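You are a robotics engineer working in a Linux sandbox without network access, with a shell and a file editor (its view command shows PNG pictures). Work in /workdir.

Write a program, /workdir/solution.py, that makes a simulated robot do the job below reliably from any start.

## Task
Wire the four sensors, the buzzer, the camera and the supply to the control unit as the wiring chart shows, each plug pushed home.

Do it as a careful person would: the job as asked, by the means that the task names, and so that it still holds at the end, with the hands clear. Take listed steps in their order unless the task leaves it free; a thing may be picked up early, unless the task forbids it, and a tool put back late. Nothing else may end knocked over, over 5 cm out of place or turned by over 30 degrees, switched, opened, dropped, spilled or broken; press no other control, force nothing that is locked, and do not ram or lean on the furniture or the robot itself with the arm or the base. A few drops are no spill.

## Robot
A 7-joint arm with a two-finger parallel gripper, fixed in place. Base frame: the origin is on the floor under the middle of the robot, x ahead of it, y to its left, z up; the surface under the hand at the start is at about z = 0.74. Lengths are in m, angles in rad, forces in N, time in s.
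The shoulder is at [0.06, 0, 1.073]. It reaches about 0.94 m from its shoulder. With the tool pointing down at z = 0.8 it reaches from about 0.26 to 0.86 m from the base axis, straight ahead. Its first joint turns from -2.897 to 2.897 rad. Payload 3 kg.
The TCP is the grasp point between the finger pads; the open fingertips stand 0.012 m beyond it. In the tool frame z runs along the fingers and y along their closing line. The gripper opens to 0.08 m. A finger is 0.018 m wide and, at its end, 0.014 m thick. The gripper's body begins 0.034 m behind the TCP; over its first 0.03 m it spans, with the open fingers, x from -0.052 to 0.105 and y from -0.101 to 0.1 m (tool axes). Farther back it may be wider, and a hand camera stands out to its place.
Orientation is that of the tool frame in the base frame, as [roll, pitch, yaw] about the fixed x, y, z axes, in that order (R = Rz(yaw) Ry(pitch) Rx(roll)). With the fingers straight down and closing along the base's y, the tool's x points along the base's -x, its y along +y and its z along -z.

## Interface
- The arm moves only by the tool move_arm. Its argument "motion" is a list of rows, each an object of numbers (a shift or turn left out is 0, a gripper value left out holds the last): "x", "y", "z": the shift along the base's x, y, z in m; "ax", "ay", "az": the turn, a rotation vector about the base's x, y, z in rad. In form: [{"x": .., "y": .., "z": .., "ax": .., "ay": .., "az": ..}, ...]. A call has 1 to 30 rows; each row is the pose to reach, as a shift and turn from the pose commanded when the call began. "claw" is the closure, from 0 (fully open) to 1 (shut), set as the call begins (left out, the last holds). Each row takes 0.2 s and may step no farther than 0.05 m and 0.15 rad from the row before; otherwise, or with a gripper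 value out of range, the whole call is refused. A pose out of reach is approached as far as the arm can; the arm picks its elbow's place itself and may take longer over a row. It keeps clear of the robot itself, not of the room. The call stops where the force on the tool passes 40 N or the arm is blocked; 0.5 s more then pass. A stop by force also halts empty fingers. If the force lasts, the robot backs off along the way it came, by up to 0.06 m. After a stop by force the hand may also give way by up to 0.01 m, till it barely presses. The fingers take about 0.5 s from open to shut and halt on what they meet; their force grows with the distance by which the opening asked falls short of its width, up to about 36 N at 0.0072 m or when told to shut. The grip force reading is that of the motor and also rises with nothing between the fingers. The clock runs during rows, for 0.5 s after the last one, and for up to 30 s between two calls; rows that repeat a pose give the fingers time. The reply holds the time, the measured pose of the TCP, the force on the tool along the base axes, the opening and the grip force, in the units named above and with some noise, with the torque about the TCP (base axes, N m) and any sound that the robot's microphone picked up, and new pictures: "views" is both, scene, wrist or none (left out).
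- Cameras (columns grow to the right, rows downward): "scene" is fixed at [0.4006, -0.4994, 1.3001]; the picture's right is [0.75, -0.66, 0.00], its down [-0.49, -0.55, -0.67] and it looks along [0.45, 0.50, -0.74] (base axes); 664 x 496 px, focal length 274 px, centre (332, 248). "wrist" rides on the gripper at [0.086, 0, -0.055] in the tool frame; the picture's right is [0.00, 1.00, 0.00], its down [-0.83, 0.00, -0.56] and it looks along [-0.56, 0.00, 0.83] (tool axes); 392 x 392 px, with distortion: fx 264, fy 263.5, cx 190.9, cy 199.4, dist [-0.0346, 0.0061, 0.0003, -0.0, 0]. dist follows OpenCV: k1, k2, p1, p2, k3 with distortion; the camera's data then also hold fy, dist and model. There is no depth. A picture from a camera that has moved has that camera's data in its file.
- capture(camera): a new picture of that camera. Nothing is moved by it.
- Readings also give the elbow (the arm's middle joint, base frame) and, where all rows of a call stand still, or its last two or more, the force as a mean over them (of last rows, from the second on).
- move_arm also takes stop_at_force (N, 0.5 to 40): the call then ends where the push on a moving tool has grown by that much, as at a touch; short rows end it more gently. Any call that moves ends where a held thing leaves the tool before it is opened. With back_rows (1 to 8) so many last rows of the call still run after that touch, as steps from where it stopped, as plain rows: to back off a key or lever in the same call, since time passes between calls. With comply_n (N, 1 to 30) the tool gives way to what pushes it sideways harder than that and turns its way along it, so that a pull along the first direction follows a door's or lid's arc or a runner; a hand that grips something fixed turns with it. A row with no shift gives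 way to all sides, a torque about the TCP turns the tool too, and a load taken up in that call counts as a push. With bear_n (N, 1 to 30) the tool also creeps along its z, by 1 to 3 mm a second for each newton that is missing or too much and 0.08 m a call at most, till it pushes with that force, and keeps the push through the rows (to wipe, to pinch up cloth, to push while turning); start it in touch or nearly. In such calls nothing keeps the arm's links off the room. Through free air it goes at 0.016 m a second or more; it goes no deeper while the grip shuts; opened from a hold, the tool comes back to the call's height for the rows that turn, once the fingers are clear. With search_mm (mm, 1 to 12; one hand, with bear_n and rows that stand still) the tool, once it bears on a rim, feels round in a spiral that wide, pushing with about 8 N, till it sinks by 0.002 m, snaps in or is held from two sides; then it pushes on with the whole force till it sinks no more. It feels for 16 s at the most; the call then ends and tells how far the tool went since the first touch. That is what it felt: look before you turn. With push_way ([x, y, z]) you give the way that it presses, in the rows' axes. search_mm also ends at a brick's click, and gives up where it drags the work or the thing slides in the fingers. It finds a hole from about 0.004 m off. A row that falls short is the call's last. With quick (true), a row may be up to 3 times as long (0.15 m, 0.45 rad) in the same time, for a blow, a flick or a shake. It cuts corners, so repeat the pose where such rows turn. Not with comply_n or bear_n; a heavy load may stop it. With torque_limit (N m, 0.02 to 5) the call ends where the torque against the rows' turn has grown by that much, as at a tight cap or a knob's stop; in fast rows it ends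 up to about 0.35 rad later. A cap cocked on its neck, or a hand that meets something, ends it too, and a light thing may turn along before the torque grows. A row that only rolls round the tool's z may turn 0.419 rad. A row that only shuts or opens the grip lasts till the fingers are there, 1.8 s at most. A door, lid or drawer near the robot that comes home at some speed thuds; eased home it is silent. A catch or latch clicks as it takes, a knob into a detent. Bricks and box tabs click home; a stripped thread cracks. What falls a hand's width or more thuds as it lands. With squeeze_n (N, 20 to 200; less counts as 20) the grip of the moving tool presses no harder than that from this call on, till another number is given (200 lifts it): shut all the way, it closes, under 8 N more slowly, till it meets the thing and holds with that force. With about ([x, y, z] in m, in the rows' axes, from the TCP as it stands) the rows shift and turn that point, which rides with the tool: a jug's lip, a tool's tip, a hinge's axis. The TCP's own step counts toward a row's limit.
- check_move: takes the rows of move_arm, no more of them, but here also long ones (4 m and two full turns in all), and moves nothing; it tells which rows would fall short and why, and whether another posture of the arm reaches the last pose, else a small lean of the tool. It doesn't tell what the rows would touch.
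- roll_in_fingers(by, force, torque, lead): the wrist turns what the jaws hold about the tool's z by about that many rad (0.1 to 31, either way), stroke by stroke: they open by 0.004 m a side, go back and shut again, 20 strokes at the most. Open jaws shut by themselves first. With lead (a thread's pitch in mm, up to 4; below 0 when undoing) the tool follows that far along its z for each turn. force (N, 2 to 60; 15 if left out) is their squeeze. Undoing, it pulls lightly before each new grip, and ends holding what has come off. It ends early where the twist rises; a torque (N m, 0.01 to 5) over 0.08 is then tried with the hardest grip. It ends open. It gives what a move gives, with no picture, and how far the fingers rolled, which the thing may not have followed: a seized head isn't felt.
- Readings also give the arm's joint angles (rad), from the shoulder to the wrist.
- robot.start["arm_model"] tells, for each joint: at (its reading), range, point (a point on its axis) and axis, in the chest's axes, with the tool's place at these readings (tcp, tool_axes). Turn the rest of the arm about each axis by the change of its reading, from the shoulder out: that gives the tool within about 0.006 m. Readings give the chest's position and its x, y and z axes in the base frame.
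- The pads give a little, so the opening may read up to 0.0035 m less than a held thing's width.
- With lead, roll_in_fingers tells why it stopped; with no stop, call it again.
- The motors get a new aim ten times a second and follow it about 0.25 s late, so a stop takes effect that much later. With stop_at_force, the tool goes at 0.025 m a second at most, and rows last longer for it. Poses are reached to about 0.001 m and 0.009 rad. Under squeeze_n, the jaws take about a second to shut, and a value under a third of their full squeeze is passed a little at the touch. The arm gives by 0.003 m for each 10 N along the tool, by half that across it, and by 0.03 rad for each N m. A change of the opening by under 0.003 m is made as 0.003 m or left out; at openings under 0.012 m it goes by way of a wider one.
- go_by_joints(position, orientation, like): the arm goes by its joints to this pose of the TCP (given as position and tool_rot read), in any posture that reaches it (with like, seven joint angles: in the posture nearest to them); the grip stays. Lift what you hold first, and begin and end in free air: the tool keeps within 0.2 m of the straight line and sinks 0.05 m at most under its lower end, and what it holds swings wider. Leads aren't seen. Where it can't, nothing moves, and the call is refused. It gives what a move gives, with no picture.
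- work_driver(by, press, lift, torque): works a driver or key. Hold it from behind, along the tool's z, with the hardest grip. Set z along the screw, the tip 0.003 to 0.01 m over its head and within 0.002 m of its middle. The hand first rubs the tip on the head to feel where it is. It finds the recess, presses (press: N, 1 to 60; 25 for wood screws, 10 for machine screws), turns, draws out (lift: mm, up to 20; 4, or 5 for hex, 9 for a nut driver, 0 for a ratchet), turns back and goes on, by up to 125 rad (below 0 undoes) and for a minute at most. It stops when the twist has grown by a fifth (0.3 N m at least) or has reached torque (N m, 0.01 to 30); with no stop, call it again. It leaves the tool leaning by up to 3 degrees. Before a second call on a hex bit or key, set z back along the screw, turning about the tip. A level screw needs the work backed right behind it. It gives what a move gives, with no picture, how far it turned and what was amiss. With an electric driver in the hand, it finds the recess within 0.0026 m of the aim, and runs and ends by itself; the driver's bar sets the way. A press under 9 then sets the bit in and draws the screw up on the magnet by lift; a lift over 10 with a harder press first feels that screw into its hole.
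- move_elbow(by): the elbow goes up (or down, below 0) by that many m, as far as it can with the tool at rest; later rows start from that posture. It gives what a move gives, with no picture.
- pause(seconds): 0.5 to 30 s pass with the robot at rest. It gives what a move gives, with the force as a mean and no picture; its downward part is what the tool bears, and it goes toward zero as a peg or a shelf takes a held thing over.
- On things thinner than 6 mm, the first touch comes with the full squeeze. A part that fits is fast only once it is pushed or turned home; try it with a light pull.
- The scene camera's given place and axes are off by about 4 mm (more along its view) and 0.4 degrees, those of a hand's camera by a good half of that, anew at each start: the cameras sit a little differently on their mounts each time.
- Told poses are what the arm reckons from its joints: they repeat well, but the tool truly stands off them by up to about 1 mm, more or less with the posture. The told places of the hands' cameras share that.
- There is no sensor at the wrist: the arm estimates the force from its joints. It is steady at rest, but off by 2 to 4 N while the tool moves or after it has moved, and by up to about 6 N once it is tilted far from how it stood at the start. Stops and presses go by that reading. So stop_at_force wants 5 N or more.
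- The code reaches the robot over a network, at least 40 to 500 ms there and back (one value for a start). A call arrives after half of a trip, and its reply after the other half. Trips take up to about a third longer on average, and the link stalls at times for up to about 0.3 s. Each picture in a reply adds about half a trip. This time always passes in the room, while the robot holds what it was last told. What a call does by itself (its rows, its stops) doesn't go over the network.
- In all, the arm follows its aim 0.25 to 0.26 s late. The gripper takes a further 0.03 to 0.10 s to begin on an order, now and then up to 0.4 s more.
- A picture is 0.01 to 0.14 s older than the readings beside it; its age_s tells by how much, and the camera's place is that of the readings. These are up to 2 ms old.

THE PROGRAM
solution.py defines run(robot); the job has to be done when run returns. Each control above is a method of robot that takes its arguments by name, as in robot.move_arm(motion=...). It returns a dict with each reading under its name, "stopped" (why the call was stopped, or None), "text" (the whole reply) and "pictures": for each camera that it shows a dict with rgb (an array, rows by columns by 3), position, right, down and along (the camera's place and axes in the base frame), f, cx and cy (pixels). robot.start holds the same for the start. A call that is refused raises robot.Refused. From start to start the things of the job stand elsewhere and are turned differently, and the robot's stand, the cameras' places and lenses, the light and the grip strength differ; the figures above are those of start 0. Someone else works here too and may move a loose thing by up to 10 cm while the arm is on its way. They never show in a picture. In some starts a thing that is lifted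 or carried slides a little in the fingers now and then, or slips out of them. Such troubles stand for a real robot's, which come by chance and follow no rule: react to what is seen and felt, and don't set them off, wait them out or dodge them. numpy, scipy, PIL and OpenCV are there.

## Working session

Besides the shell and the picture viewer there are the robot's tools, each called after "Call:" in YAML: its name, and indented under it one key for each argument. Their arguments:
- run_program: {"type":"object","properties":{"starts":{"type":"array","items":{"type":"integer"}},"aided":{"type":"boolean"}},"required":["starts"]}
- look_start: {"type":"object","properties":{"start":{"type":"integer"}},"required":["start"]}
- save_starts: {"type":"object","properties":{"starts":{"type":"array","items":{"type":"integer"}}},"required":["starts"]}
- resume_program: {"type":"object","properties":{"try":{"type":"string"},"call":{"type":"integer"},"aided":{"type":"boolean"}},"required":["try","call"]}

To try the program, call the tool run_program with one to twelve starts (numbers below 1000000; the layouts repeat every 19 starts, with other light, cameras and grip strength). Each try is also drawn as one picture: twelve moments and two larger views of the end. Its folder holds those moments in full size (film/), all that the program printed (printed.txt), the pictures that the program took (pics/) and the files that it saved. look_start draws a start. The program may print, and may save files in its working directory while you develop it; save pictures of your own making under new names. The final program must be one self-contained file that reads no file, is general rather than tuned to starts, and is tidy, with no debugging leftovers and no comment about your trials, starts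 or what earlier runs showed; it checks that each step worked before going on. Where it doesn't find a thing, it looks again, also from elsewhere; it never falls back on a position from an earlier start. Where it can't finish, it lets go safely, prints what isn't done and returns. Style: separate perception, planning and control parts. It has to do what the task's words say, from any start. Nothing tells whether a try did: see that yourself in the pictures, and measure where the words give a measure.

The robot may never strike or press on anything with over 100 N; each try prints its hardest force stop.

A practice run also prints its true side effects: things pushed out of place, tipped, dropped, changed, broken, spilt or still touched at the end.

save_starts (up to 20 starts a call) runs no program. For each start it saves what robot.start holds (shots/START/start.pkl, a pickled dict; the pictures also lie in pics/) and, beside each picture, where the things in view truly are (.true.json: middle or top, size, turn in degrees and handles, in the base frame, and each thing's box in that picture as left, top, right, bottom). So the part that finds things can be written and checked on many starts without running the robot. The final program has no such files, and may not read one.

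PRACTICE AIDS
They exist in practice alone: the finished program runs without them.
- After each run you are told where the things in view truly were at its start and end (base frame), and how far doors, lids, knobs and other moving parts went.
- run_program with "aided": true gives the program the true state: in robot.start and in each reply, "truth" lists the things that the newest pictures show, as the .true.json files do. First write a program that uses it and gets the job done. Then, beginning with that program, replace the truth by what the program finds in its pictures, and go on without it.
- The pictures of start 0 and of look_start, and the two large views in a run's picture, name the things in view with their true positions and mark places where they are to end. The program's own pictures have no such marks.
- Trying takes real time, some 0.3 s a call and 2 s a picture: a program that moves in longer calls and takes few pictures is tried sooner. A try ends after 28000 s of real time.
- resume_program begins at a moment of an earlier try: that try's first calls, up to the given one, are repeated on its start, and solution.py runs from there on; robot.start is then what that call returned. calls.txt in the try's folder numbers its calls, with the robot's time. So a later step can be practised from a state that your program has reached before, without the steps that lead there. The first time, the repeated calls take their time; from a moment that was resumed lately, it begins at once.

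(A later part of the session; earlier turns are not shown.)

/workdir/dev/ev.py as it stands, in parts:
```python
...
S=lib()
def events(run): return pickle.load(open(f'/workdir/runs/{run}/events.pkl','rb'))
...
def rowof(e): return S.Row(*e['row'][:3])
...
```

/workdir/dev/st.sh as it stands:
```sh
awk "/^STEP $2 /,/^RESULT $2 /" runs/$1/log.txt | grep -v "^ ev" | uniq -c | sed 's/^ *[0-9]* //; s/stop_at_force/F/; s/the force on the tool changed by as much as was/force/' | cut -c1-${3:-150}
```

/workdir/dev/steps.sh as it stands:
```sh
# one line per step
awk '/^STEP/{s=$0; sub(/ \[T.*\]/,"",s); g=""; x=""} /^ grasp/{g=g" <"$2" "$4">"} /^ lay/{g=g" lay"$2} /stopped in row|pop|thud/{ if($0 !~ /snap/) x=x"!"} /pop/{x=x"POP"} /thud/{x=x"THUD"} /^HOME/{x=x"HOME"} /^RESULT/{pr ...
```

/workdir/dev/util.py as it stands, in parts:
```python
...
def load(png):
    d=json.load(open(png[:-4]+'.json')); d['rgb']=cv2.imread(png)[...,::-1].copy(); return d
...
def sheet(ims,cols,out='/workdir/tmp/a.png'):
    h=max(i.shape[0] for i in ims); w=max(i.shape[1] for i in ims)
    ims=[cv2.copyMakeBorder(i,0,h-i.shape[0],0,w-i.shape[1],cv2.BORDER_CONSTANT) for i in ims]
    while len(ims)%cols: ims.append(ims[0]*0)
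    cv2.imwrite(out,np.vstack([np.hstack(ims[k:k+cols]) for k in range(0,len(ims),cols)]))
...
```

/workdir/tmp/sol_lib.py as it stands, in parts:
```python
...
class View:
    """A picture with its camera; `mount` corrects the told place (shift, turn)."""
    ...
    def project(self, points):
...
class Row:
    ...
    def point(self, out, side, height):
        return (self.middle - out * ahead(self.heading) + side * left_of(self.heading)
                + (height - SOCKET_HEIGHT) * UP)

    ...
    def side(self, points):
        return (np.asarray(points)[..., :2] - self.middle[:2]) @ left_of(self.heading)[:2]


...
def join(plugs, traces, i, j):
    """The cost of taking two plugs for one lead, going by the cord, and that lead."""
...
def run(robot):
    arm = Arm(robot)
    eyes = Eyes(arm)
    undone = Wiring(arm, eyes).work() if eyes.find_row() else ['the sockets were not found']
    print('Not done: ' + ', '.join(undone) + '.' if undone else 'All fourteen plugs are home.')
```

Call:
run_program:
  starts: [12,35,42,47,49,18,41,6]
  aided: true

```text
start 12: the program ran to its end; ended at 203 s after 98 calls; force stops 0; side effects: none; picture: runs/015_start12/film.png
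truly, at the start (base frame, m): black lead middle [0.144, 0.553, 0.744]; black plug middle [0.138, 0.673, 0.748], turned -10.0 degrees; black plug middle [0.187, 0.663, 0.748], turned -12.0 degrees; black lead middle [0.187, 0.483, 0.744]; black plug middle [0.221, 0.598, 0.748], turned -30.0 degrees; black plug middle [0.263, 0.573, 0.748], turned -31.0 degrees; black lead middle [0.387, 0.384, 0.744]; black plug middle [0.422, 0.5, 0.748], turned -29.0 degrees; black plug middle [0.463, 0.472, 0.748], turned -30.0 degrees; black lead middle [0.419, 0.224, 0.745]; black plug middle [0.506, 0.3, 0.748], turned -65.0 degrees; black plug middle [0.535, 0.26, 0.748], turned -62.0 degrees; blue lead middle [0.549, 0.116, 0.743]; blue plug middle [0.596, 0.225, 0.748], turned -36.0 degrees; blue plug middle [0.637, 0.195, 0.748], turned -36.0 degrees; yellow lead middle [0.297, 0.448, 0.743]
truly, at the end (base frame, m): black lead middle [0.144, 0.553, 0.744]; black plug middle [0.138, 0.673, 0.748], turned -10.0 degrees; black plug middle [0.187, 0.663, 0.748], turned -12.0 degrees; black lead middle [0.187, 0.483, 0.744]; black plug middle [0.221, 0.598, 0.748], turned -30.0 degrees; black plug middle [0.263, 0.573, 0.748], turned -31.0 degrees; black lead middle [0.27, 0.411, 0.749]; black plug middle [0.367, 0.521, 0.766], turned -46.0 degrees; black plug middle [0.369, 0.301, 0.75], turned -135.0 degrees; black lead middle [0.299, 0.333, 0.745]; black plug middle [0.402, 0.299, 0.749], turned -123.0 degrees; black plug middle [0.41, 0.338, 0.751], turned -74.0 degrees; blue lead middle [0.549, 0.116, 0.743]; blue plug middle [0.596, 0.225, 0.748], turned -36.0 degrees; blue plug middle [0.637, 0.195, 0.748], turned -36.0 degrees; yellow lead middle [0.297, 0.448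, 0.743]
All fourteen plugs are home.

start 35: the program ran to its end; ended at 227 s after 100 calls; force stops 0; side effects: none; picture: runs/015_start35/film.png
truly, at the start (base frame, m): black lead middle [0.246, 0.451, 0.744]; black plug middle [0.291, 0.564, 0.748], turned -33.0 degrees; black plug middle [0.328, 0.533, 0.748], turned -31.0 degrees; black lead middle [0.295, 0.402, 0.744]; black plug middle [0.366, 0.481, 0.748], turned -59.0 degrees; black plug middle [0.396, 0.477, 0.748], turned -46.0 degrees; black lead middle [0.511, 0.323, 0.743]; black plug middle [0.561, 0.431, 0.748], turned -37.0 degrees; black plug middle [0.601, 0.401, 0.748], turned -37.0 degrees; black lead middle [0.597, 0.14, 0.744]; black plug middle [0.644, 0.257, 0.748], turned -30.0 degrees; black plug middle [0.668, 0.223, 0.748], turned -26.0 degrees; blue lead middle [0.664, 0.109, 0.744]; blue plug middle [0.75, 0.192, 0.748], turned -56.0 degrees; blue plug middle [0.775, 0.15, 0.748], turned -58.0 degrees; yellow lead middle [0.414, 0.387, 0.743]
truly, at the end (base frame, m): black lead middle [0.246, 0.451, 0.744]; black plug middle [0.291, 0.564, 0.748], turned -33.0 degrees; black plug middle [0.328, 0.533, 0.748], turned -31.0 degrees; black lead middle [0.295, 0.402, 0.744]; black plug middle [0.366, 0.481, 0.748], turned -59.0 degrees; black plug middle [0.396, 0.477, 0.748], turned -46.0 degrees; black lead middle [0.511, 0.323, 0.743]; black plug middle [0.561, 0.431, 0.748], turned -37.0 degrees; black plug middle [0.601, 0.401, 0.748], turned -37.0 degrees; black lead middle [0.572, 0.195, 0.768]; black plug middle [0.659, 0.297, 0.753], turned -97.0 degrees; black plug middle [0.635, 0.064, 0.75], turned 135.0 degrees; blue lead middle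 [0.642, 0.046, 0.743]; blue plug middle [0.701, 0.145, 0.748], turned -45.0 degrees; blue plug middle [0.732, 0.125, 0.748], turned -38.0 degrees; yellow lead middle [0.414, 0.387, 0.743]
All fourteen plugs are home.

start 42: the program ran to its end; ended at 126 s after 59 calls; force stops 0; side effects: none; picture: runs/015_start42/film.png
truly, at the start (base frame, m): black lead middle [0.184, 0.568, 0.743]; black plug middle [0.268, 0.653, 0.748], turned -57.0 degrees; black plug middle [0.295, 0.611, 0.748], turned -57.0 degrees; black lead middle [0.22, 0.391, 0.743]; black plug middle [0.287, 0.49, 0.748], turned -46.0 degrees; black plug middle [0.321, 0.454, 0.748], turned -46.0 degrees; black lead middle [0.437, 0.324, 0.743]; black plug middle [0.485, 0.433, 0.748], turned -36.0 degrees; black plug middle [0.526, 0.404, 0.748], turned -36.0 degrees; black lead middle [0.543, 0.147, 0.744]; black plug middle [0.577, 0.26, 0.748], turned -29.0 degrees; black plug middle [0.623, 0.237, 0.748], turned -31.0 degrees; blue lead middle [0.568, 0.158, 0.746]; blue plug middle [0.677, 0.206, 0.748], turned -79.0 degrees; blue plug middle [0.687, 0.156, 0.748], turned -78.0 degrees; yellow lead middle [0.349, 0.423, 0.743]
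truly, at the end (base frame, m): black lead middle [0.184, 0.568, 0.743]; black plug middle [0.268, 0.653, 0.748], turned -57.0 degrees; black plug middle [0.295, 0.611, 0.748], turned -57.0 degrees; black lead middle [0.22, 0.391, 0.743]; black plug middle [0.287, 0.49, 0.748], turned -46.0 degrees; black plug middle [0.321, 0.454, 0.748], turned -46.0 degrees; black lead middle [0.437, 0.324, 0.743]; black plug middle [0.485, 0.433, 0.748], turned -36.0 degrees; black plug middle [0.526, 0.404, 0.748], turned -36.0 degrees; black lead middle [0.56, 0.227, 0.752]; black plug middle [0.564, 0.094, 0.748], turned 13.0 degrees; black plug middle [0.554, 0.325, 0.75], turned 141.0 degrees; blue lead middle [0.562, 0.174, 0.744]; blue plug middle [0.68, 0.195, 0.748], turned -95.0 degrees; blue plug middle [0.672, 0.111, 0.748], turned -107.0 degrees; yellow lead middle [0.349, 0.423, 0.743]
All fourteen plugs are home.

start 47: the program ran to its end; ended at 123 s after 59 calls; force stops 0; side effects: none; picture: runs/015_start47/film.png
truly, at the start (base frame, m): black lead middle [0.231, 0.388, 0.743]; black plug middle [0.292, 0.49, 0.748], turned -43.0 degrees; black plug middle [0.329, 0.457, 0.748], turned -43.0 degrees; black lead middle [0.305, 0.464, 0.745]; black plug middle [0.342, 0.576, 0.748], turned -33.0 degrees; black plug middle [0.384, 0.548, 0.748], turned -33.0 degrees; black lead middle [0.458, 0.313, 0.744]; black plug middle [0.532, 0.405, 0.748], turned -48.0 degrees; black plug middle [0.565, 0.368, 0.748], turned -49.0 degrees; black lead middle [0.586, 0.1, 0.744]; black plug middle [0.617, 0.219, 0.748], turned -21.0 degrees; black plug middle [0.653, 0.189, 0.748], turned -22.0 degrees; blue lead middle [0.68, 0.089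, 0.743]; blue plug middle [0.772, 0.163, 0.748], turned -62.0 degrees; blue plug middle [0.795, 0.119, 0.748], turned -63.0 degrees; yellow lead middle [0.397, 0.367, 0.744]
truly, at the end (base frame, m): black lead middle [0.231, 0.388, 0.743]; black plug middle [0.292, 0.49, 0.748], turned -43.0 degrees; black plug middle [0.329, 0.457, 0.748], turned -43.0 degrees; black lead middle [0.305, 0.464, 0.745]; black plug middle [0.342, 0.576, 0.748], turned -33.0 degrees; black plug middle [0.384, 0.548, 0.748], turned -33.0 degrees; black lead middle [0.502, 0.221, 0.752]; black plug middle [0.373, 0.26, 0.748], turned -107.0 degrees; black plug middle [0.59, 0.289, 0.75], turned 104.0 degrees; black lead middle [0.586, 0.1, 0.744]; black plug middle [0.617, 0.219, 0.748], turned -21.0 degrees; black plug middle [0.653, 0.189, 0.748], turned -22.0 degrees; blue lead middle [0.68, 0.089, 0.743]; blue plug middle [0.772, 0.163, 0.748], turned -62.0 degrees; blue plug middle [0.795, 0.119, 0.748], turned -63.0 degrees; yellow lead middle [0.407, 0.355, 0.743]
All fourteen plugs are home.

start 49: the program ran to its end; ended at 121 s after 59 calls; force stops 0; side effects: none; picture: runs/015_start49/film.png
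truly, at the start (base frame, m): black lead middle [0.113, 0.529, 0.745]; black plug middle [0.152, 0.639, 0.748], turned -35.0 degrees; black plug middle [0.2, 0.613, 0.749], turned -35.0 degrees; black lead middle [0.161, 0.559, 0.744]; black plug middle [0.186, 0.653, 0.748], turned -44.0 degrees; black plug middle [0.256, 0.659, 0.748], turned -38.0 degrees; black lead middle [0.273, 0.446, 0.743]; black plug middle [0.366, 0.52, 0.748], turned -64.0 degrees; black plug middle [0.388, 0.475, 0.748], turned -64.0 degrees; black lead middle [0.43, 0.298, 0.744]; black plug middle [0.499, 0.391, 0.748], turned -51.0 degrees; black plug middle [0.535, 0.358, 0.748], turned -53.0 degrees; blue lead middle [0.491, 0.159, 0.743]; blue plug middle [0.519, 0.275, 0.748], turned -26.0 degrees; blue plug middle [0.564, 0.253, 0.748], turned -26.0 degrees; yellow lead middle [0.2, 0.536, 0.744]
truly, at the end (base frame, m): black lead middle [0.16, 0.51, 0.744]; black plug middle [0.145, 0.636, 0.748], turned -3.0 degrees; black plug middle [0.216, 0.611, 0.749], turned -13.0 degrees; black lead middle [0.196, 0.474, 0.752]; black plug middle [0.327, 0.519, 0.751], turned 116.0 degrees; black plug middle [0.196, 0.603, 0.751], turned 162.0 degrees; black lead middle [0.273, 0.446, 0.743]; black plug middle [0.366, 0.521, 0.748], turned -63.0 degrees; black plug middle [0.388, 0.475, 0.748], turned -64.0 degrees; black lead middle [0.43, 0.298, 0.744]; black plug middle [0.499, 0.391, 0.748], turned -51.0 degrees; black plug middle [0.535, 0.358, 0.748], turned -53.0 degrees; blue lead middle [0.491, 0.159, 0.743]; blue plug middle [0.519, 0.275, 0.748], turned -26.0 degrees; blue plug middle [0.564, 0.253, 0.748], turned -26.0 degrees; yellow lead middle [0.19, 0.555, 0.755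]
All fourteen plugs are home.

start 18: the program ran to its end; ended at 215 s after 98 calls; force stops 0; side effects: none; picture: runs/015_start18/film.png
truly, at the start (base frame, m): black lead middle [0.446, 0.318, 0.743]; black plug middle [0.562, 0.346, 0.748], turned -88.0 degrees; black plug middle [0.563, 0.296, 0.748], turned -88.0 degrees; black lead middle [0.422, 0.139, 0.743]; black plug middle [0.522, 0.204, 0.748], turned -69.0 degrees; black plug middle [0.54, 0.158, 0.748], turned -69.0 degrees; black lead middle [0.484, 0.033, 0.743]; black plug middle [0.603, 0.025, 0.748], turned -106.0 degrees; black plug middle [0.59, -0.023, 0.748], turned -106.0 degrees; black lead middle [0.437, -0.192, 0.744]; black plug middle [0.557, -0.178, 0.748], turned -95.0 degrees; black plug middle [0.548, -0.227, 0.748], turned -96.0 degrees; blue lead middle [0.437, -0.275, 0.744]; blue plug middle [0.55, -0.31, 0.748], turned -118.0 degrees; blue plug middle [0.527, -0.355, 0.748], turned -119.0 degrees; yellow lead middle [0.501, 0.118, 0.749]
truly, at the end (base frame, m): black lead middle [0.446, 0.318, 0.743]; black plug middle [0.562, 0.346, 0.748], turned -88.0 degrees; black plug middle [0.563, 0.296, 0.748], turned -88.0 degrees; black lead middle [0.438, -0.078, 0.768]; black plug middle [0.572, -0.046, 0.751], turned -151.0 degrees; black plug middle [0.389, 0.051, 0.748], turned -161.0 degrees; black lead middle [0.484, 0.033, 0.743]; black plug middle [0.603, 0.025, 0.748], turned -106.0 degrees; black plug middle [0.59, -0.022, 0.748], turned -105.0 degrees; black lead middle [0.445, -0.067, 0.748]; black plug middle [0.594, -0.088, 0.752], turned -109.0 degrees; black plug middle [0.422, -0.21, 0.752], turned -172.0 degrees;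 blue lead middle [0.445, -0.261, 0.743]; blue plug middle [0.554, -0.297, 0.748], turned -126.0 degrees; blue plug middle [0.528, -0.354, 0.748], turned -127.0 degrees; yellow lead middle [0.502, 0.099, 0.748]
All fourteen plugs are home.

start 41: the program ran to its end; ended at 126 s after 61 calls; force stops 0; side effects: none; picture: runs/015_start41/film.png
truly, at the start (base frame, m): black lead middle [0.142, 0.55, 0.743]; black plug middle [0.227, 0.634, 0.748], turned -57.0 degrees; black plug middle [0.254, 0.592, 0.748], turned -57.0 degrees; black lead middle [0.226, 0.384, 0.743]; black plug middle [0.258, 0.499, 0.748], turned -28.0 degrees; black plug middle [0.302, 0.476, 0.748], turned -28.0 degrees; black lead middle [0.43, 0.254, 0.743]; black plug middle [0.432, 0.368, 0.748], turned -18.0 degrees; black plug middle [0.484, 0.366, 0.748], turned -14.0 degrees; black lead middle [0.497, 0.084, 0.746]; black plug middle [0.534, 0.201, 0.748], turned -30.0 degrees; black plug middle [0.582, 0.165, 0.748], turned -33.0 degrees; blue lead middle [0.532, 0.085, 0.744]; blue plug middle [0.631, 0.149, 0.748], turned -71.0 degrees; blue plug middle [0.651, 0.101, 0.748], turned -65.0 degrees; yellow lead middle [0.313, 0.328, 0.743]
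truly, at the end (base frame, m): black lead middle [0.142, 0.55, 0.743]; black plug middle [0.227, 0.634, 0.748], turned -57.0 degrees; black plug middle [0.254, 0.592, 0.748], turned -57.0 degrees; black lead middle [0.226, 0.384, 0.743]; black plug middle [0.258, 0.499, 0.748], turned -28.0 degrees; black plug middle [0.302, 0.476, 0.748], turned -28.0 degrees; black lead middle [0.428, 0.256, 0.743]; black plug middle [0.432, 0.368, 0.748], turned -18.0 degrees; black plug middle [0.481, 0.368, 0.748], turned -19.0 degrees; blue lead middle [0.526, 0.115, 0.743]; yellow lead middle [0.313, 0.328, 0.743]; yellow plug middle [0.349, 0.442, 0.748], turned -29.0 degrees; yellow plug middle [0.392, 0.417, 0.748], turned -29.0 degrees; red lead middle [0.44, 0.184, 0.744]
All fourteen plugs are home.

start 6: the program ran to its end; ended at 112 s after 59 calls; force stops 0; side effects: none; picture: runs/015_start6/film.png
truly, at the start (base frame, m): black lead middle [0.492, 0.24, 0.743]; black plug middle [0.61, 0.251, 0.748], turned -97.0 degrees; black plug middle [0.604, 0.201, 0.748], turned -97.0 degrees; black lead middle [0.484, 0.157, 0.743]; black plug middle [0.603, 0.152, 0.748], turned -104.0 degrees; black plug middle [0.591, 0.104, 0.748], turned -104.0 degrees; black lead middle [0.491, -0.041, 0.749]; black plug middle [0.61, -0.03, 0.748], turned -100.0 degrees; black plug middle [0.601, -0.079, 0.748], turned -100.0 degrees; black lead middle [0.397, -0.239, 0.744]; black plug middle [0.516, -0.235, 0.748], turned -101.0 degrees; black plug middle [0.507, -0.284, 0.748], turned -100.0 degrees; blue lead middle [0.41, -0.349, 0.743]; blue plug middle [0.529, -0.339, 0.748], turned -97.0 degrees; blue plug middle [0.523, -0.389, 0.748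], turned -97.0 degrees; yellow lead middle [0.412, -0.017, 0.743]
truly, at the end (base frame, m): black lead middle [0.492, 0.24, 0.743]; black plug middle [0.61, 0.251, 0.748], turned -97.0 degrees; black plug middle [0.604, 0.201, 0.748], turned -97.0 degrees; black lead middle [0.484, 0.157, 0.743]; black plug middle [0.603, 0.152, 0.748], turned -104.0 degrees; black plug middle [0.591, 0.104, 0.748], turned -104.0 degrees; black lead middle [0.425, -0.167, 0.751]; black plug middle [0.412, -0.02, 0.748], turned -13.0 degrees; black plug middle [0.572, -0.158, 0.751], turned -80.0 degrees; black lead middle [0.397, -0.239, 0.744]; black plug middle [0.516, -0.234, 0.748], turned -101.0 degrees; black plug middle [0.507, -0.284, 0.748], turned -100.0 degrees; blue lead middle [0.41, -0.349, 0.743]; blue plug middle [0.529, -0.339, 0.748], turned -97.0 degrees; blue plug middle [0.523, -0.389, 0.748], turned -97.0 degrees; yellow lead middle [0.412, -0.017, 0.743]
All fourteen plugs are home.
```

```bash
cd /workdir; python3 - <<'EOF'
import sys,subprocess; sys.path.insert(0,'dev')
from ev import *
args=[]
for s in (12,35,42,47,49,18,41,6):
    r=f'015_start{s}'; E=events(r); ks=[k for k,e in enumerate(E) if e['kind']=='overhead'][1:]
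    args.append(r+':'+','.join(map(str,ks)))
    print(s,[l.strip()[:60] for l in open(f'runs/{r}/log.txt') if 'CLASPS' in l or 'thud' in l or l.startswith('STEP')])
subprocess.run(['python3','dev/sv.py','0.68','3']+args)
EOF
```

```text
12 ['CLASPS 2', 'STEP 1 ev 0 #20 aside black(147,-235,8.0) h-17 p0 s0.73 [T7 ', 'CLASPS 1', 'STEP 2 ev 2 #59 aside black(54,19,8.0) h19 p0 s0.72 [T4 e-0.']
35 ['CLASPS 1', 'STEP 1 ev 0 #20 aside black(122,-163,8.0) h15 p0 s0.70 [T6 e', 'CLASPS 1', 'STEP 2 ev 3 #61 aside black(78,-102,8.0) h7 p0 s0.61 [T6 e2.']
42 ['CLASPS 1', 'STEP 1 ev 0 #20 aside black(102,-214,8.0) h15 p0 s0.71 [T7 e', 'CLASPS 0']
47 ['CLASPS 1', 'STEP 1 ev 0 #20 aside black(50,-29,8.0) h-5 p0 s0.65 [T5 e-0', 'CLASPS 0']
49 ['CLASPS 1', 'STEP 1 ev 0 #20 aside black(117,240,8.0) h2 p0 s0.65 [T2 e-0', "#53 t115 9 {'claw': 0.0} (187,270,276.4) w79.9 F [1.3, -1.6,", 'CLASPS 0']
18 ['CLASPS 2', 'STEP 1 ev 0 #20 aside black(103,-167,8.0) h-3 p0 s0.73 [T6 e', 'CLASPS 1', 'STEP 2 ev 2 #59 aside black(137,214,8.0) h23 p0 s0.74 [T2 e-']
41 ['CLASPS 1', 'STEP 1 ev 0 #20 aside black(131,-235,8.0) h13 p0 s0.78 [T7 e', 'CLASPS 0']
6 ['CLASPS 1', 'STEP 1 ev 0 #20 aside black(57,-20,8.0) h-9 p0 s0.64 [T5 e1.', 'CLASPS 0']
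```

View /workdir/tmp/a.png

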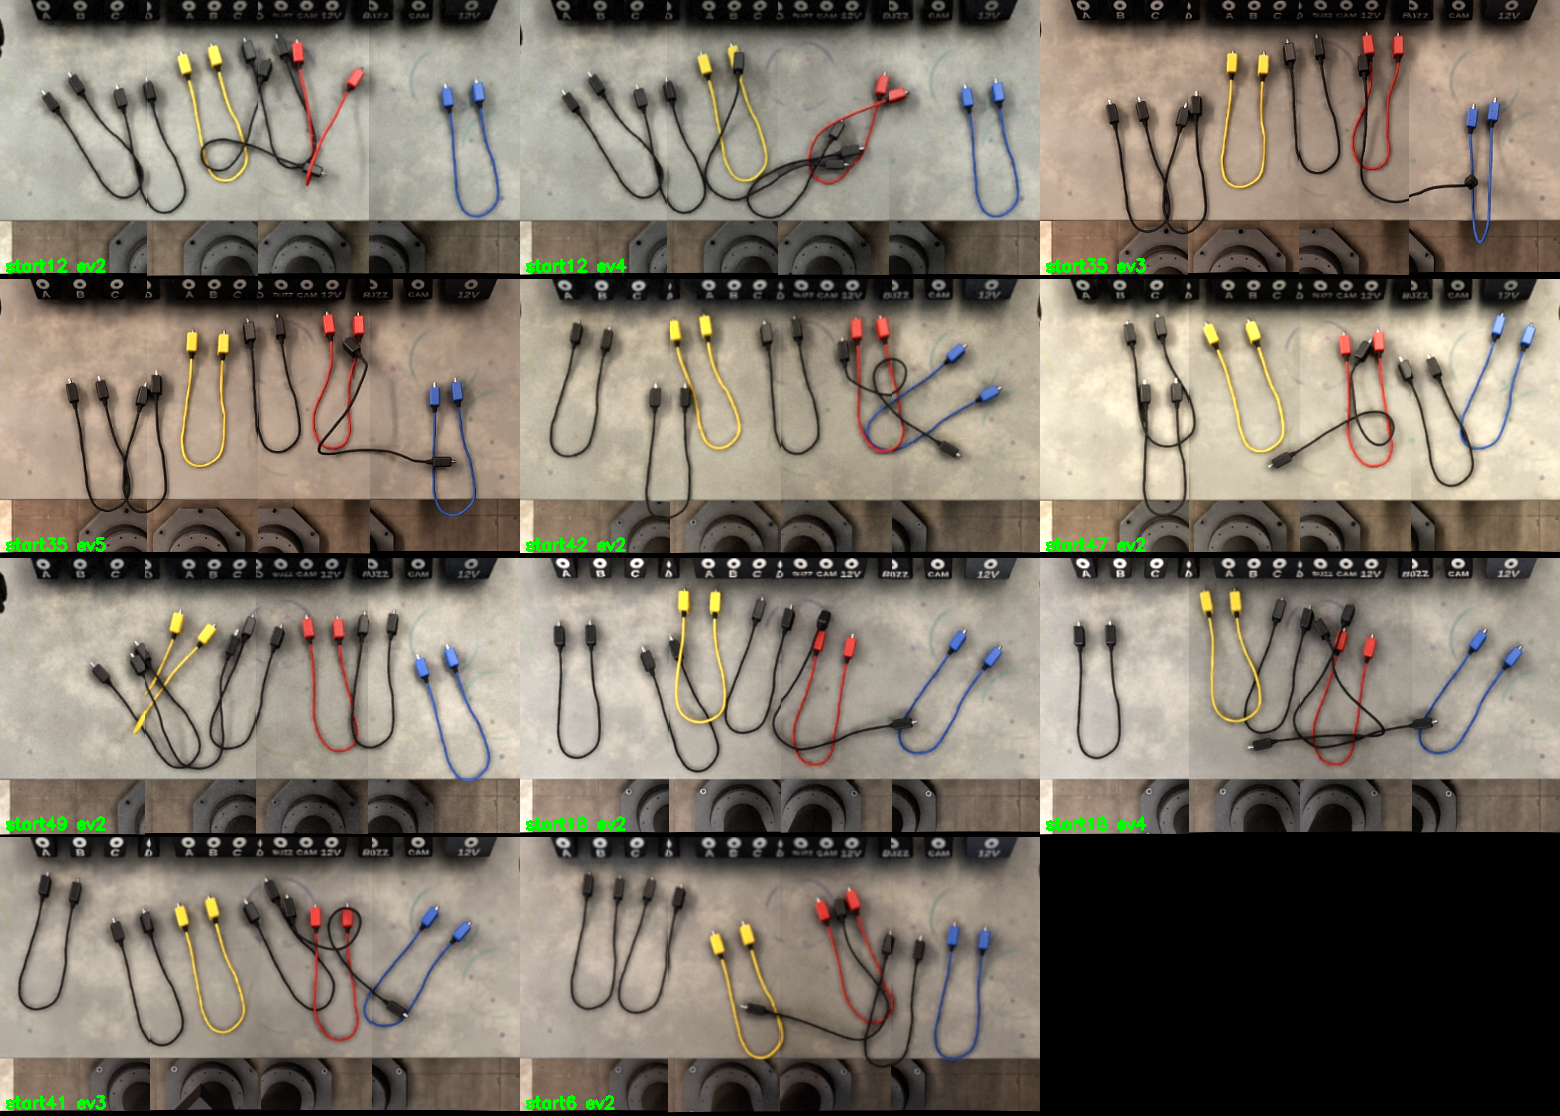

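```bash
cd /workdir; python3 - <<'EOF'
import sys,glob; sys.path.insert(0,'dev')
from ev import *
ims=[]
for s,n in ((12,0),(35,0),(49,0),(42,0),(18,0)):
    r=f'015_start{s}'; P=sorted(glob.glob(f'runs/{r}/pics/*_scene.png'))[1:]
    P=P[8*n:8*n+8]; E=events(r); row=rowof(E[0]); g=[v for e in E for t,v in e['notes']][0]['position']
    for p in P[1:]:
        v=S.View(load(p)); c=v.project(np.r_[row.point(0.2,row.side(g),0.2)]).astype(int)
        im=cv2.copyMakeBorder(cv2.imread(p),100,100,100,100,0)[c[1]+100-105:c[1]+100+85,c[0]+100-70:c[0]+100+70]
        ims.append(cv2.convertScaleAbs(cv2.resize(im,None,fx=1.6,fy=1.6,interpolation=cv2.INTER_CUBIC),alpha=1.2))
sheet(ims,7)
EOF
```

```text
(no output)
```

View /workdir/tmp/a.png

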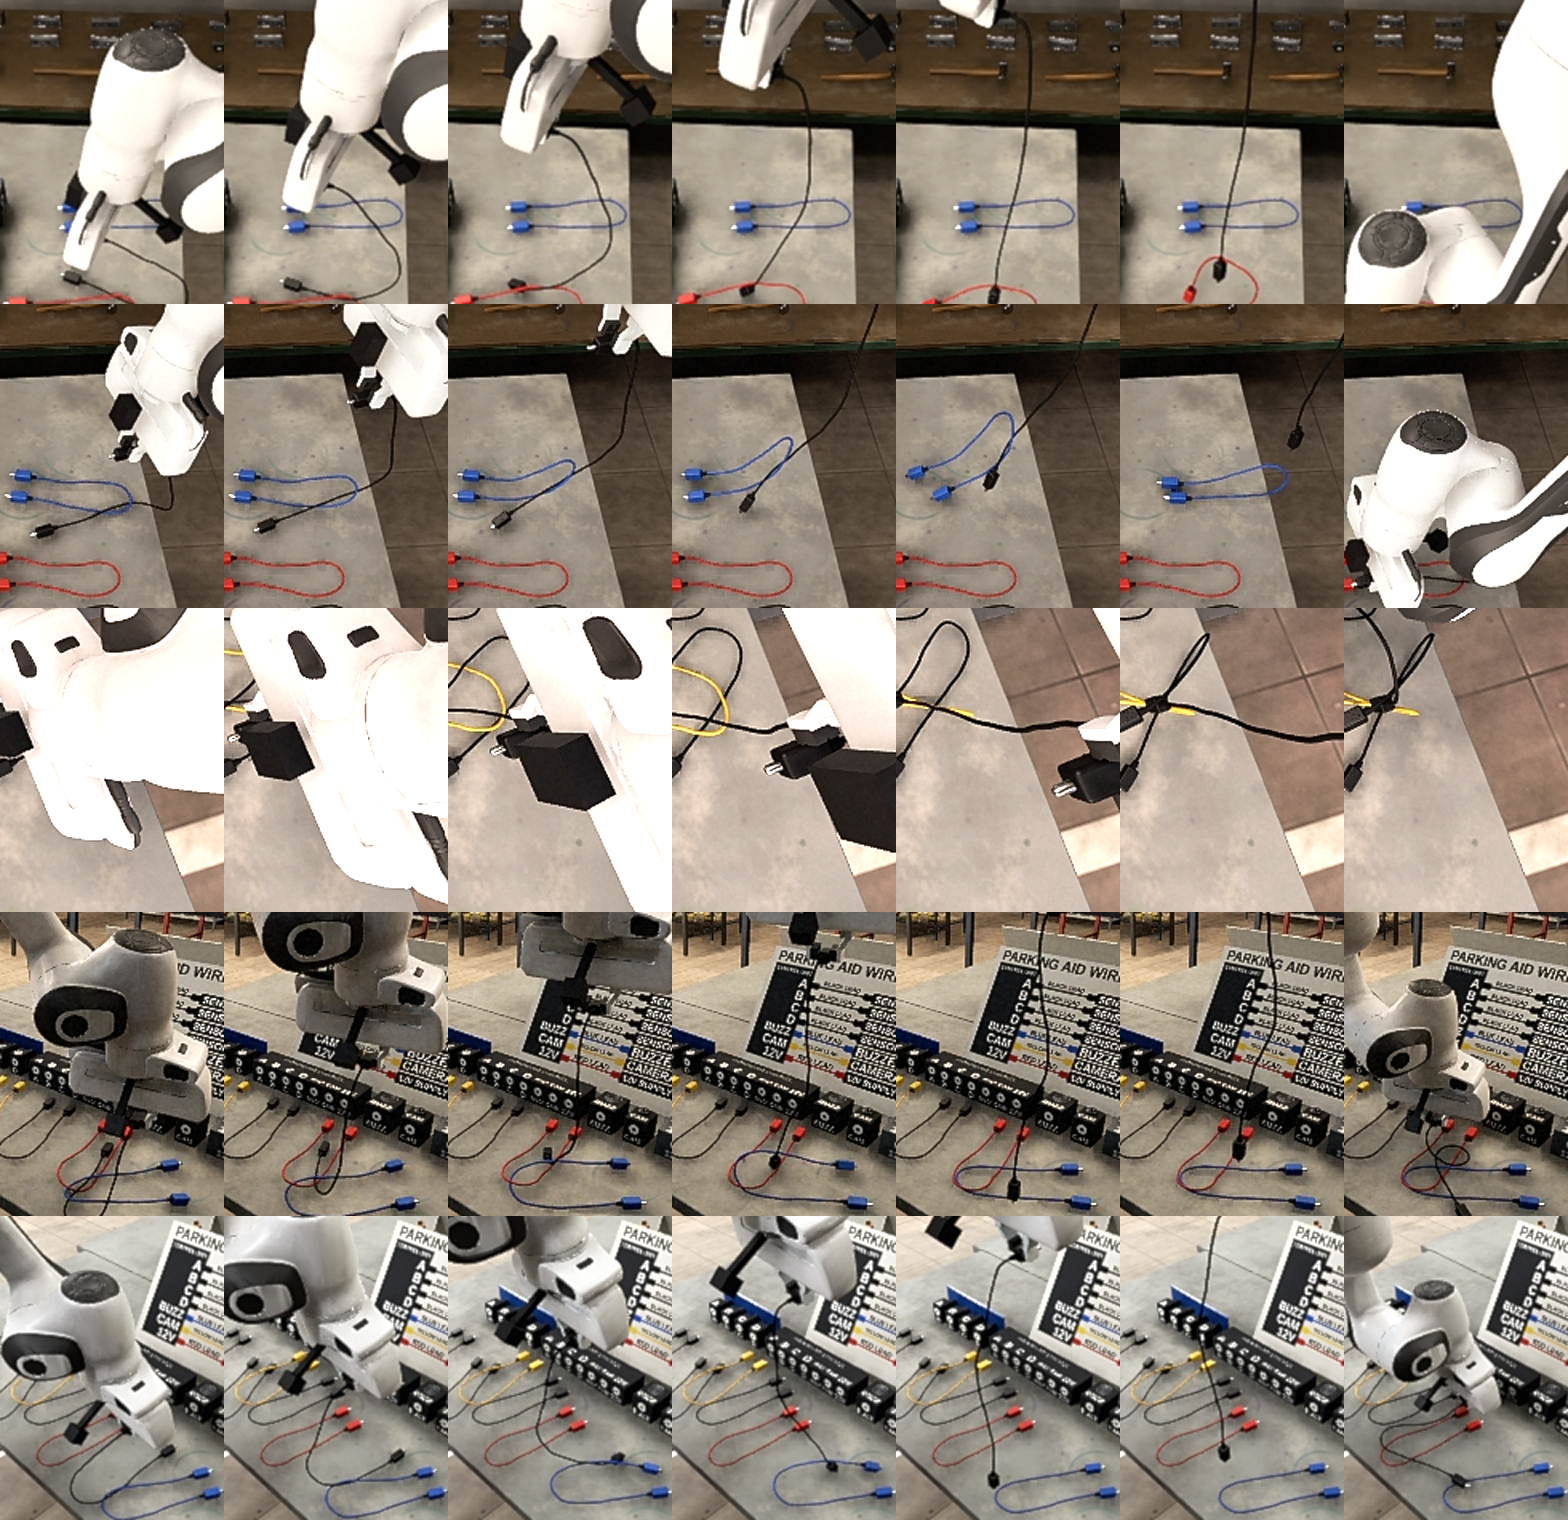

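```bash
cd /workdir; cat runs/01[0-5]_*/log.txt | grep -o "stopped.*" | sed 's/row [0-9]*//; s/[0-9.]\+/N/g' | sort | uniq -c | sort -rn | head; grep -h -i "thud\|pop" runs/01[1-5]_*/log.txt | cut -c1-150; grep -h -A14 "^ grasp" runs/015_start12/log.txt | cut -c1-140 | head -20; python3 - <<'EOF'
import sys,glob; sys.path.insert(0,'/workdir/dev')
from ev import *
for r in sorted(glob.glob('/workdir/runs/01[34]_*')):
    e=events(r.split('/')[-1])[0]; row=rowof(e)
    print(r[-8:],np.round(row.middle,2),round(np.degrees(row.heading)),[round(float(np.linalg.norm(row.point(0.13,s,0)[:2])),2) for s in (0.36,0,-0.36)],end=' | ')
EOF
```

```text
    303 stopped in : it sank and bears again, or is held from two sides; 
    182 stopped in : the force on the tool changed by as much as was aske
     14 stopped in : the force on the tool changed by as much as was ask
      9 stopped in : the force on the tool changed by as much as was asked; the commanded pose now lies on the ro
      2 stopped in : the force on the tool passed its limit at N N (the readings are from after the stop); the c
      2 stopped in : the force on the tool passed its limit at N N (the 
      2 stopped in : the force on the tool changed by as much as was asked; the commanded pose now lies on the r
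  #422 t816 7 {'stop_at_force': 6} (232,-95,18.6) w15.0 F [0.7, -0.4, -1.3] thud, thud, thud, thud  
  #728 t1283 5 {'stop_at_force': 8} (243,-107,129.7) w21.9 F [0.1, -1.9, 0.0] thud  
  #1100 t2122 5 {'stop_at_force': 8} (241,-88,130.1) w20.6 F [0.2, 0.9, -0.7] thud  
  #110 t191 6 {'stop_at_force': 8} (226,104,39.0) w15.1 F [-0.5, -0.5, 0.7] thud, thud  
  #62 t117 5 {'stop_at_force': 8} (226,-323,129.6) w22.0 F [0.8, -0.3, -0.9] thud  
  #163 t337 5 {'stop_at_force': 8} (221,133,129.8) w22.4 F [0.9, -1.7, -1.5] thud  
  #53 t115 9 {'claw': 0.0} (187,270,276.4) w79.9 F [1.3, -1.6, -0.8] thud  
 grasp plug cost 0.00 off -6.0 rise 9.5 open 26 lean 12 roll -0 black(147,-235,8.0) h-18 p0 s0.85 [T7 e-1.2,0.2,0.1 dh-1 tp0]
  #26 t37 7 {'claw': 0.68} (153,-233,80.5) w25.8 F [1.5, 0.3, 1.8]   
  #27 t40 3 {'stop_at_force': 8} (153,-233,35.4) w25.8 F [0.6, 1.0, 2.8]   
  #28 t42 9 {'stop_at_force': 7} (153,-232,17.4) w25.8 F [0.6, 0.7, 1.4]   
  #29 t44 3 {'claw': 1.0} (153,-232,17.4) w15.1 F [0.6, 0.7, 1.5]   
  #31 t46 3 {'stop_at_force': 8} (153,-232,47.9) w15.1 F [0.6, 1.2, -0.9]   
  #32 t52 6 {'stop_at_force': 8} (181,-157,149.7) w15.1 F [0.8, -0.1, -0.1]   
  #34 t57 5 {'stop_at_force': 8} (182,-157,249.9) w15.1 F [0.0, 0.2, -1.1]   
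  #36 t61 4 {'stop_at_force': 8} (182,-157,330.6) w15.1 F [0.6, -0.6, -1.0]   
  #38 t65 4 {'stop_at_force': 8} (181,-156,399.8) w15.1 F [0.9, 1.3, 0.1]   
  #40 t68 4 {'stop_at_force': 8} (181,-157,459.5) w15.1 F [0.2, 0.7, 0.2]   
  #42 t71 4 {'stop_at_force': 8} (181,-158,520.3) w15.1 F [-0.5, -1.2, -0.5]   
  #44 t75 4 {'stop_at_force': 8} (201,-156,459.9) w15.1 F [0.0, 0.9, 0.4]   
  #45 t78 3 {'stop_at_force': 8} (200,-157,399.4) w15.1 F [1.8, 1.6, 0.7]   
  #46 t89 10 {'stop_at_force': 8} (100,-37,200.4) w15.1 F [1.3, -0.4, -0.5]   
--
 grasp plug cost 0.20 off -6.0 rise 9.5 open 26 lean 12 roll -0 black(55,19,8.0) h19 p0 s0.73 [T4 e-1.5,1.3,0.1 dh1 tp0]
  #65 t126 7 {'claw': 0.68} (61,17,79.8) w26.1 F [0.5, 1.0, 0.1]   
  #66 t129 3 {'stop_at_force': 8} (61,17,35.5) w26.1 F [0.0, 0.5, -0.4]   
  #67 t131 9 {'stop_at_force': 7} (61,18,17.6) w26.1 F [0.0, 0.6, 0.6]   
3_start1 [0.54 0.53 0.77] 45 [0.72, 0.63, 0.73] | _start12 [0.47 0.53 0.77] 45 [0.7, 0.58, 0.66] | _start14 [0.47 0.53 0.77] 45 [0.7, 0.58, 0.66] | _start16 [0.62 0.46 0.77] 45 [0.68, 0.64, 0.79] | _start18 [ 0.66 -0.01  0.78] 0 [0.63, 0.53, 0.64] | 3_start6 [ 0.66 -0.06  0.77] 0 [0.61, 0.53, 0.68] | _start12 [0.47 0.53 0.77] 45 [0.7, 0.58, 0.66] | _start14 [0.47 0.53 0.77] 45 [0.71, 0.58, 0.66] | _start35 [0.61 0.46 0.78] 45 [0.68, 0.64, 0.78] | _start41 [0.51 0.42 0.78] 45 [0.61, 0.53, 0.68] | _start42 [0.54 0.46 0.77] 45 [0.65, 0.58, 0.72] | _start45 [ 0.81 -0.06  0.77] 0 [0.74, 0.68, 0.8] | _start46 [0.51 0.57 0.77] 45 [0.75, 0.63, 0.71] | _start47 [0.58 0.42 0.77] 45 [0.63, 0.59, 0.75] | _start48 [0.47 0.53 0.77] 45 [0.7, 0.58, 0.66] | _start49 [0.44 0.57 0.77] 45 [0.73, 0.59, 0.64] | _start51 [0.58 0.42 0.77] 45 [0.63, 0.59, 0.75] | _start53 [0.47 0.53 0.77] 45 [0.7, 0.58, 0.66] | 
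```

```bash
cd /workdir; (sh dev/st.sh 014_start47 19 170; sh dev/st.sh 014_start48 23 170;  sh dev/st.sh 014_start35 7 170; sh dev/st.sh 014_start35 31 170; sh dev/st.sh 014_start35 39 170; sh dev/st.sh 014_start14 18 170) | sed "s/stopped in row/STOP/; s/: force.*//; s/  */ /g" | grep -v "claw': 0.[67][0-9]} .*,[0-9]*[0-9][0-9]\.[0-9]) w[12]"
```

```text
STEP 19 ev 42 #480 unit 12V red(191,-52,8.0) h76 p0 s0.73 doubt 0.00
 grasp cord cost 4.76 off -47.3 rise 4.0 open 17 lean 0 roll 0 red(191,-52,8.0) h76 p0 s0.73
 #490 t1082 3 {'F': 8} (200,-99,32.8) w17.2 F [3.0, 0.0, 1.1] 
 #491 t1084 9 {'F': 7} (200,-99,14.9) w17.2 F [2.5, -0.2, 1.6] 
 #492 t1086 7 {'F': 5} (199,-98,11.9) w17.2 F [1.5, -1.1, 1.8] STOP 6
 #493 t1087 2 {} (200,-98,13.0) w17.2 F [1.2, 0.1, 0.8] 
 #494 t1089 3 {'claw': 1.0} (200,-98,13.1) w3.3 F [3.5, 1.5, 0.1] 
 lay (230,-72,8.0) h76
 #495 t1091 2 {'F': 8} (200,-112,28.9) w3.3 F [3.6, 3.6, -1.0] STOP 2
 #496 t1092 2 {'F': 8} (202,-116,34.4) w3.3 F [6.6, 9.2, -0.2] 
 #497 t1093 3 {'F': 8} (202,-116,35.3) w3.3 F [4.6, 8.0, 0.7] STOP 1
 #498 t1095 3 {'F': 8} (202,-116,35.1) w3.3 F [6.9, 8.2, 0.2] STOP 1
 #499 t1097 7 {'F': 6} (200,-116,13.2) w3.3 F [6.2, 10.5, 3.5] 
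 #501 t1105 5 {'F': 8} (205,-118,126.0) w17.2 F [0.9, -1.1, -1.9] 
 #502 t1107 3 {'F': 8} (205,-118,96.2) w17.2 F [0.3, 0.2, 0.9] 
 #503 t1109 2 {'F': 8} (230,-117,95.6) w17.2 F [1.5, -0.9, 1.0] 
 #504 t1112 3 {'F': 8} (230,-118,130.5) w17.2 F [3.2, 0.4, 0.6] 
RESULT 19 FAIL 7
STEP 23 ev 55 #602 unit D black(206,-134,8.0) h-102 p0 s0.70 [T6 e-1.2,1.7,0.8 dh-0 tp0] doubt 0.00
 grasp cord cost 4.13 off -38.0 rise 4.0 open 17 lean 0 roll 0 black(206,-134,8.0) h-102 p0 s0.70 [T7 e-1.2,1.7,0.8 dh-0 tp0]
 #612 t1263 3 {'F': 8} (199,-97,32.8) w16.8 F [-1.0, -0.4, 3.7] 
 #613 t1265 9 {'F': 7} (199,-96,15.3) w16.8 F [-0.6, -1.5, 1.7] 
 #614 t1267 8 {'F': 5} (199,-96,11.5) w16.8 F [0.7, -1.7, 0.9] STOP 8
 #615 t1268 2 {} (199,-96,12.3) w16.8 F [0.5, -1.0, 0.3] 
 #616 t1270 3 {'claw': 1.0} (199,-96,12.4) w3.5 F [0.8, -0.1, 0.3] 
 lay (180,-14,8.0) h-102
 #617 t1272 2 {'F': 8} (194,-76,32.9) w3.5 F [0.3, -2.7, -0.6] 
 #618 t1274 5 {'F': 8} (184,-40,33.3) w3.5 F [4.8, -1.9, 0.6] STOP 2
 #619 t1276 4 {'F': 8} (181,-36,34.2) w3.5 F [5.3, -2.5, 0.0] STOP 1
 #620 t1278 7 {'F': 6} (180,-37,13.9) w3.5 F [7.4, -1.0, 2.4] 
 #622 t1286 5 {'F': 8} (183,-35,127.6) w17.5 F [-0.6, -1.1, -2.8] 
 #623 t1288 3 {'F': 8} (183,-35,98.4) w17.5 F [-1.2, -2.3, 0.2] 
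 #624 t1290 2 {'F': 8} (208,-36,97.4) w17.5 F [-0.3, -0.5, 0.7] 
 #625 t1292 3 {'F': 8} (207,-35,130.0) w17.5 F [0.0, -2.2, -2.8] 
RESULT 23 FAIL 13
STEP 7 ev 15 #171 sensor A black(185,282,8.0) h54 p0 s0.68 [T2 e1.7,1.7,0.8 dh-2 tp5] doubt 0.00
 grasp cord cost 7.48 off -40.9 rise 4.0 open 17 lean 0 roll 0 black(185,282,8.0) h54 p0 s0.68 [T2 e1.7,1.7,0.8 dh-2 tp5]
 #181 t374 3 {'F': 8} (208,248,33.1) w16.8 F [-0.2, -2.4, 1.1] 
 #182 t376 9 {'F': 7} (207,248,26.2) w16.8 F [0.0, -1.2, 0.2] STOP 6
 #184 t382 5 {'F': 8} (207,248,129.4) w16.8 F [2.1, -0.9, -2.7] 
RESULT 7 FAIL 1
STEP 31 ev 80 #790 unit 12V red(89,-4,8.0) h79 p0 s0.64 doubt 0.00
 grasp plug cost 17.56 off -9.0 rise 11.4 open 21 lean 12 roll -7 red(90,-4,8.0) h78 p0 s0.86
 #800 t1696 3 {'F': 8} (93,-12,37.5) w20.8 F [1.2, -1.2, 0.2] 
 #801 t1698 9 {'F': 7} (93,-13,27.8) w20.8 F [0.8, 0.1, 2.3] STOP 8
 #803 t1705 5 {'F': 8} (94,-12,129.5) w20.8 F [1.3, 0.0, -1.8] 
RESULT 31 FAIL 11
STEP 39 ev 104 #985 unit BUZZ blue(209,-176,8.0) h-114 p0 s0.83 [T8 e-2.2,-0.1,1.8 dh2 tp0] doubt 0.00
 grasp plug cost 6.88 off 0.0 rise 11.5 open 21 lean 12 roll 0 blue(210,-177,8.0) h-114 p0 s0.87 [T8 e-0.8,-0.6,1.8 dh2 tp0]
 #995 t2063 3 {'F': 8} (210,-178,37.2) w20.8 F [1.5, 0.1, 1.3] 
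 #996 t2066 9 {'F': 7} (211,-178,19.7) w20.8 F [1.6, 0.1, 1.2] 
 #997 t2067 3 {'claw': 1.0} (211,-178,19.7) w15.2 F [0.6, 0.2, 0.4] 
 #998 t2069 2 {'F': 8} (210,-177,39.4) w15.2 F [1.3, 0.0, -1.0] 
 #999 t2076 6 {'F': 8} (91,-143,105.0) w15.2 F [1.6, -0.2, -0.6] 
 #1000 t2082 18 {'F': 8} (33,-38,86.0) w15.2 F [1.4, -1.2, 0.5] 
 #1001 t2084 3 {'F': 8} (34,-37,44.6) w15.2 F [1.5, -1.0, 1.0] 
 #1002 t2085 2 {} (34,-39,45.5) w15.2 F [0.9, -0.7, 0.3] 
 #1003 t2097 2 {'search_mm': 5, 'bear_n': 30} (14,-38,47.1) w15.2 F [0.1, -2.0, -0.9] [0.0057, 0.0058, 0.0022] STOP 2: it sank and bears again, or is held fro
 #1004 t2100 10 {'bear_n': 30} (12,-39,44.8) w15.2 F [-19.4, -21.0, 7.2] snap 
 #1006 t2104 4 {'F': 8} (11,-40,53.5) w22.0 F [-0.6, -3.6, 1.3] STOP 1
 #1007 t2106 4 {'F': 8} (11,-39,60.1) w22.0 F [-3.0, -4.6, 4.2] STOP 1
 #1008 t2107 2 {'F': 8} (11,-39,61.2) w22.0 F [-2.1, -4.2, 3.5] STOP 1
 #1009 t2108 2 {'F': 8} (11,-39,61.4) w22.0 F [-2.0, -5.1, 2.5] STOP 1
 #1010 t2109 4 {'F': 8} (10,-38,62.5) w22.0 F [1.0, -1.1, 0.2] STOP 1
 #1011 t2113 4 {'F': 8} (6,-39,129.2) w22.0 F [1.6, -1.1, 0.1] 
RESULT 39 ok 13
STEP 18 ev 40 #457 buzzer blue(69,-321,8.0) h-65 p0 s0.81 [T9 e0.7,1.6,-0.4 dh1 tp0] doubt 0.00
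 grasp plug cost 0.71 off -6.0 rise 9.4 open 26 lean 12 roll 7 blue(69,-321,8.0) h-65 p0 s0.93 [T9 e0.7,1.6,-0.4 dh1 tp0]
 #467 t932 3 {'F': 8} (73,-315,36.0) w26.0 F [1.7, -1.1, 1.9] 
 #468 t935 9 {'F': 7} (73,-316,17.6) w26.0 F [-1.0, 1.9, 1.7] STOP 9
 #469 t936 3 {'claw': 1.0} (73,-317,19.1) w15.1 F [0.0, 1.3, 0.0] STOP 2: the force on the tool passed its limit at 40 N (the 
 #470 t938 2 {'F': 8} (73,-316,39.0) w15.1 F [-0.7, 1.6, -0.5] 
 #471 t941 4 {'F': 8} (73,-285,104.9) w14.9 F [-1.5, 0.0, 1.0] 
 #472 t946 11 {'F': 8} (40,-187,85.3) w14.9 F [-0.4, 1.1, 0.3] 
 #473 t949 3 {'F': 8} (40,-187,43.3) w14.9 F [-1.1, 1.1, 2.2] 
 #474 t950 2 {} (40,-187,43.4) w14.9 F [-1.0, 2.8, 1.5] 
 #475 t955 2 {'search_mm': 5, 'bear_n': 30} (21,-187,44.2) w14.9 F [-1.6, -0.4, 2.4] snap [0.0052, 0.0059, 0.001] STOP 2: it sank and bears again, or is held f
 #477 t960 4 {'F': 8} (21,-187,129.6) w22.1 F [-1.4, 2.1, -0.6] 
RESULT 18 ok 10
```

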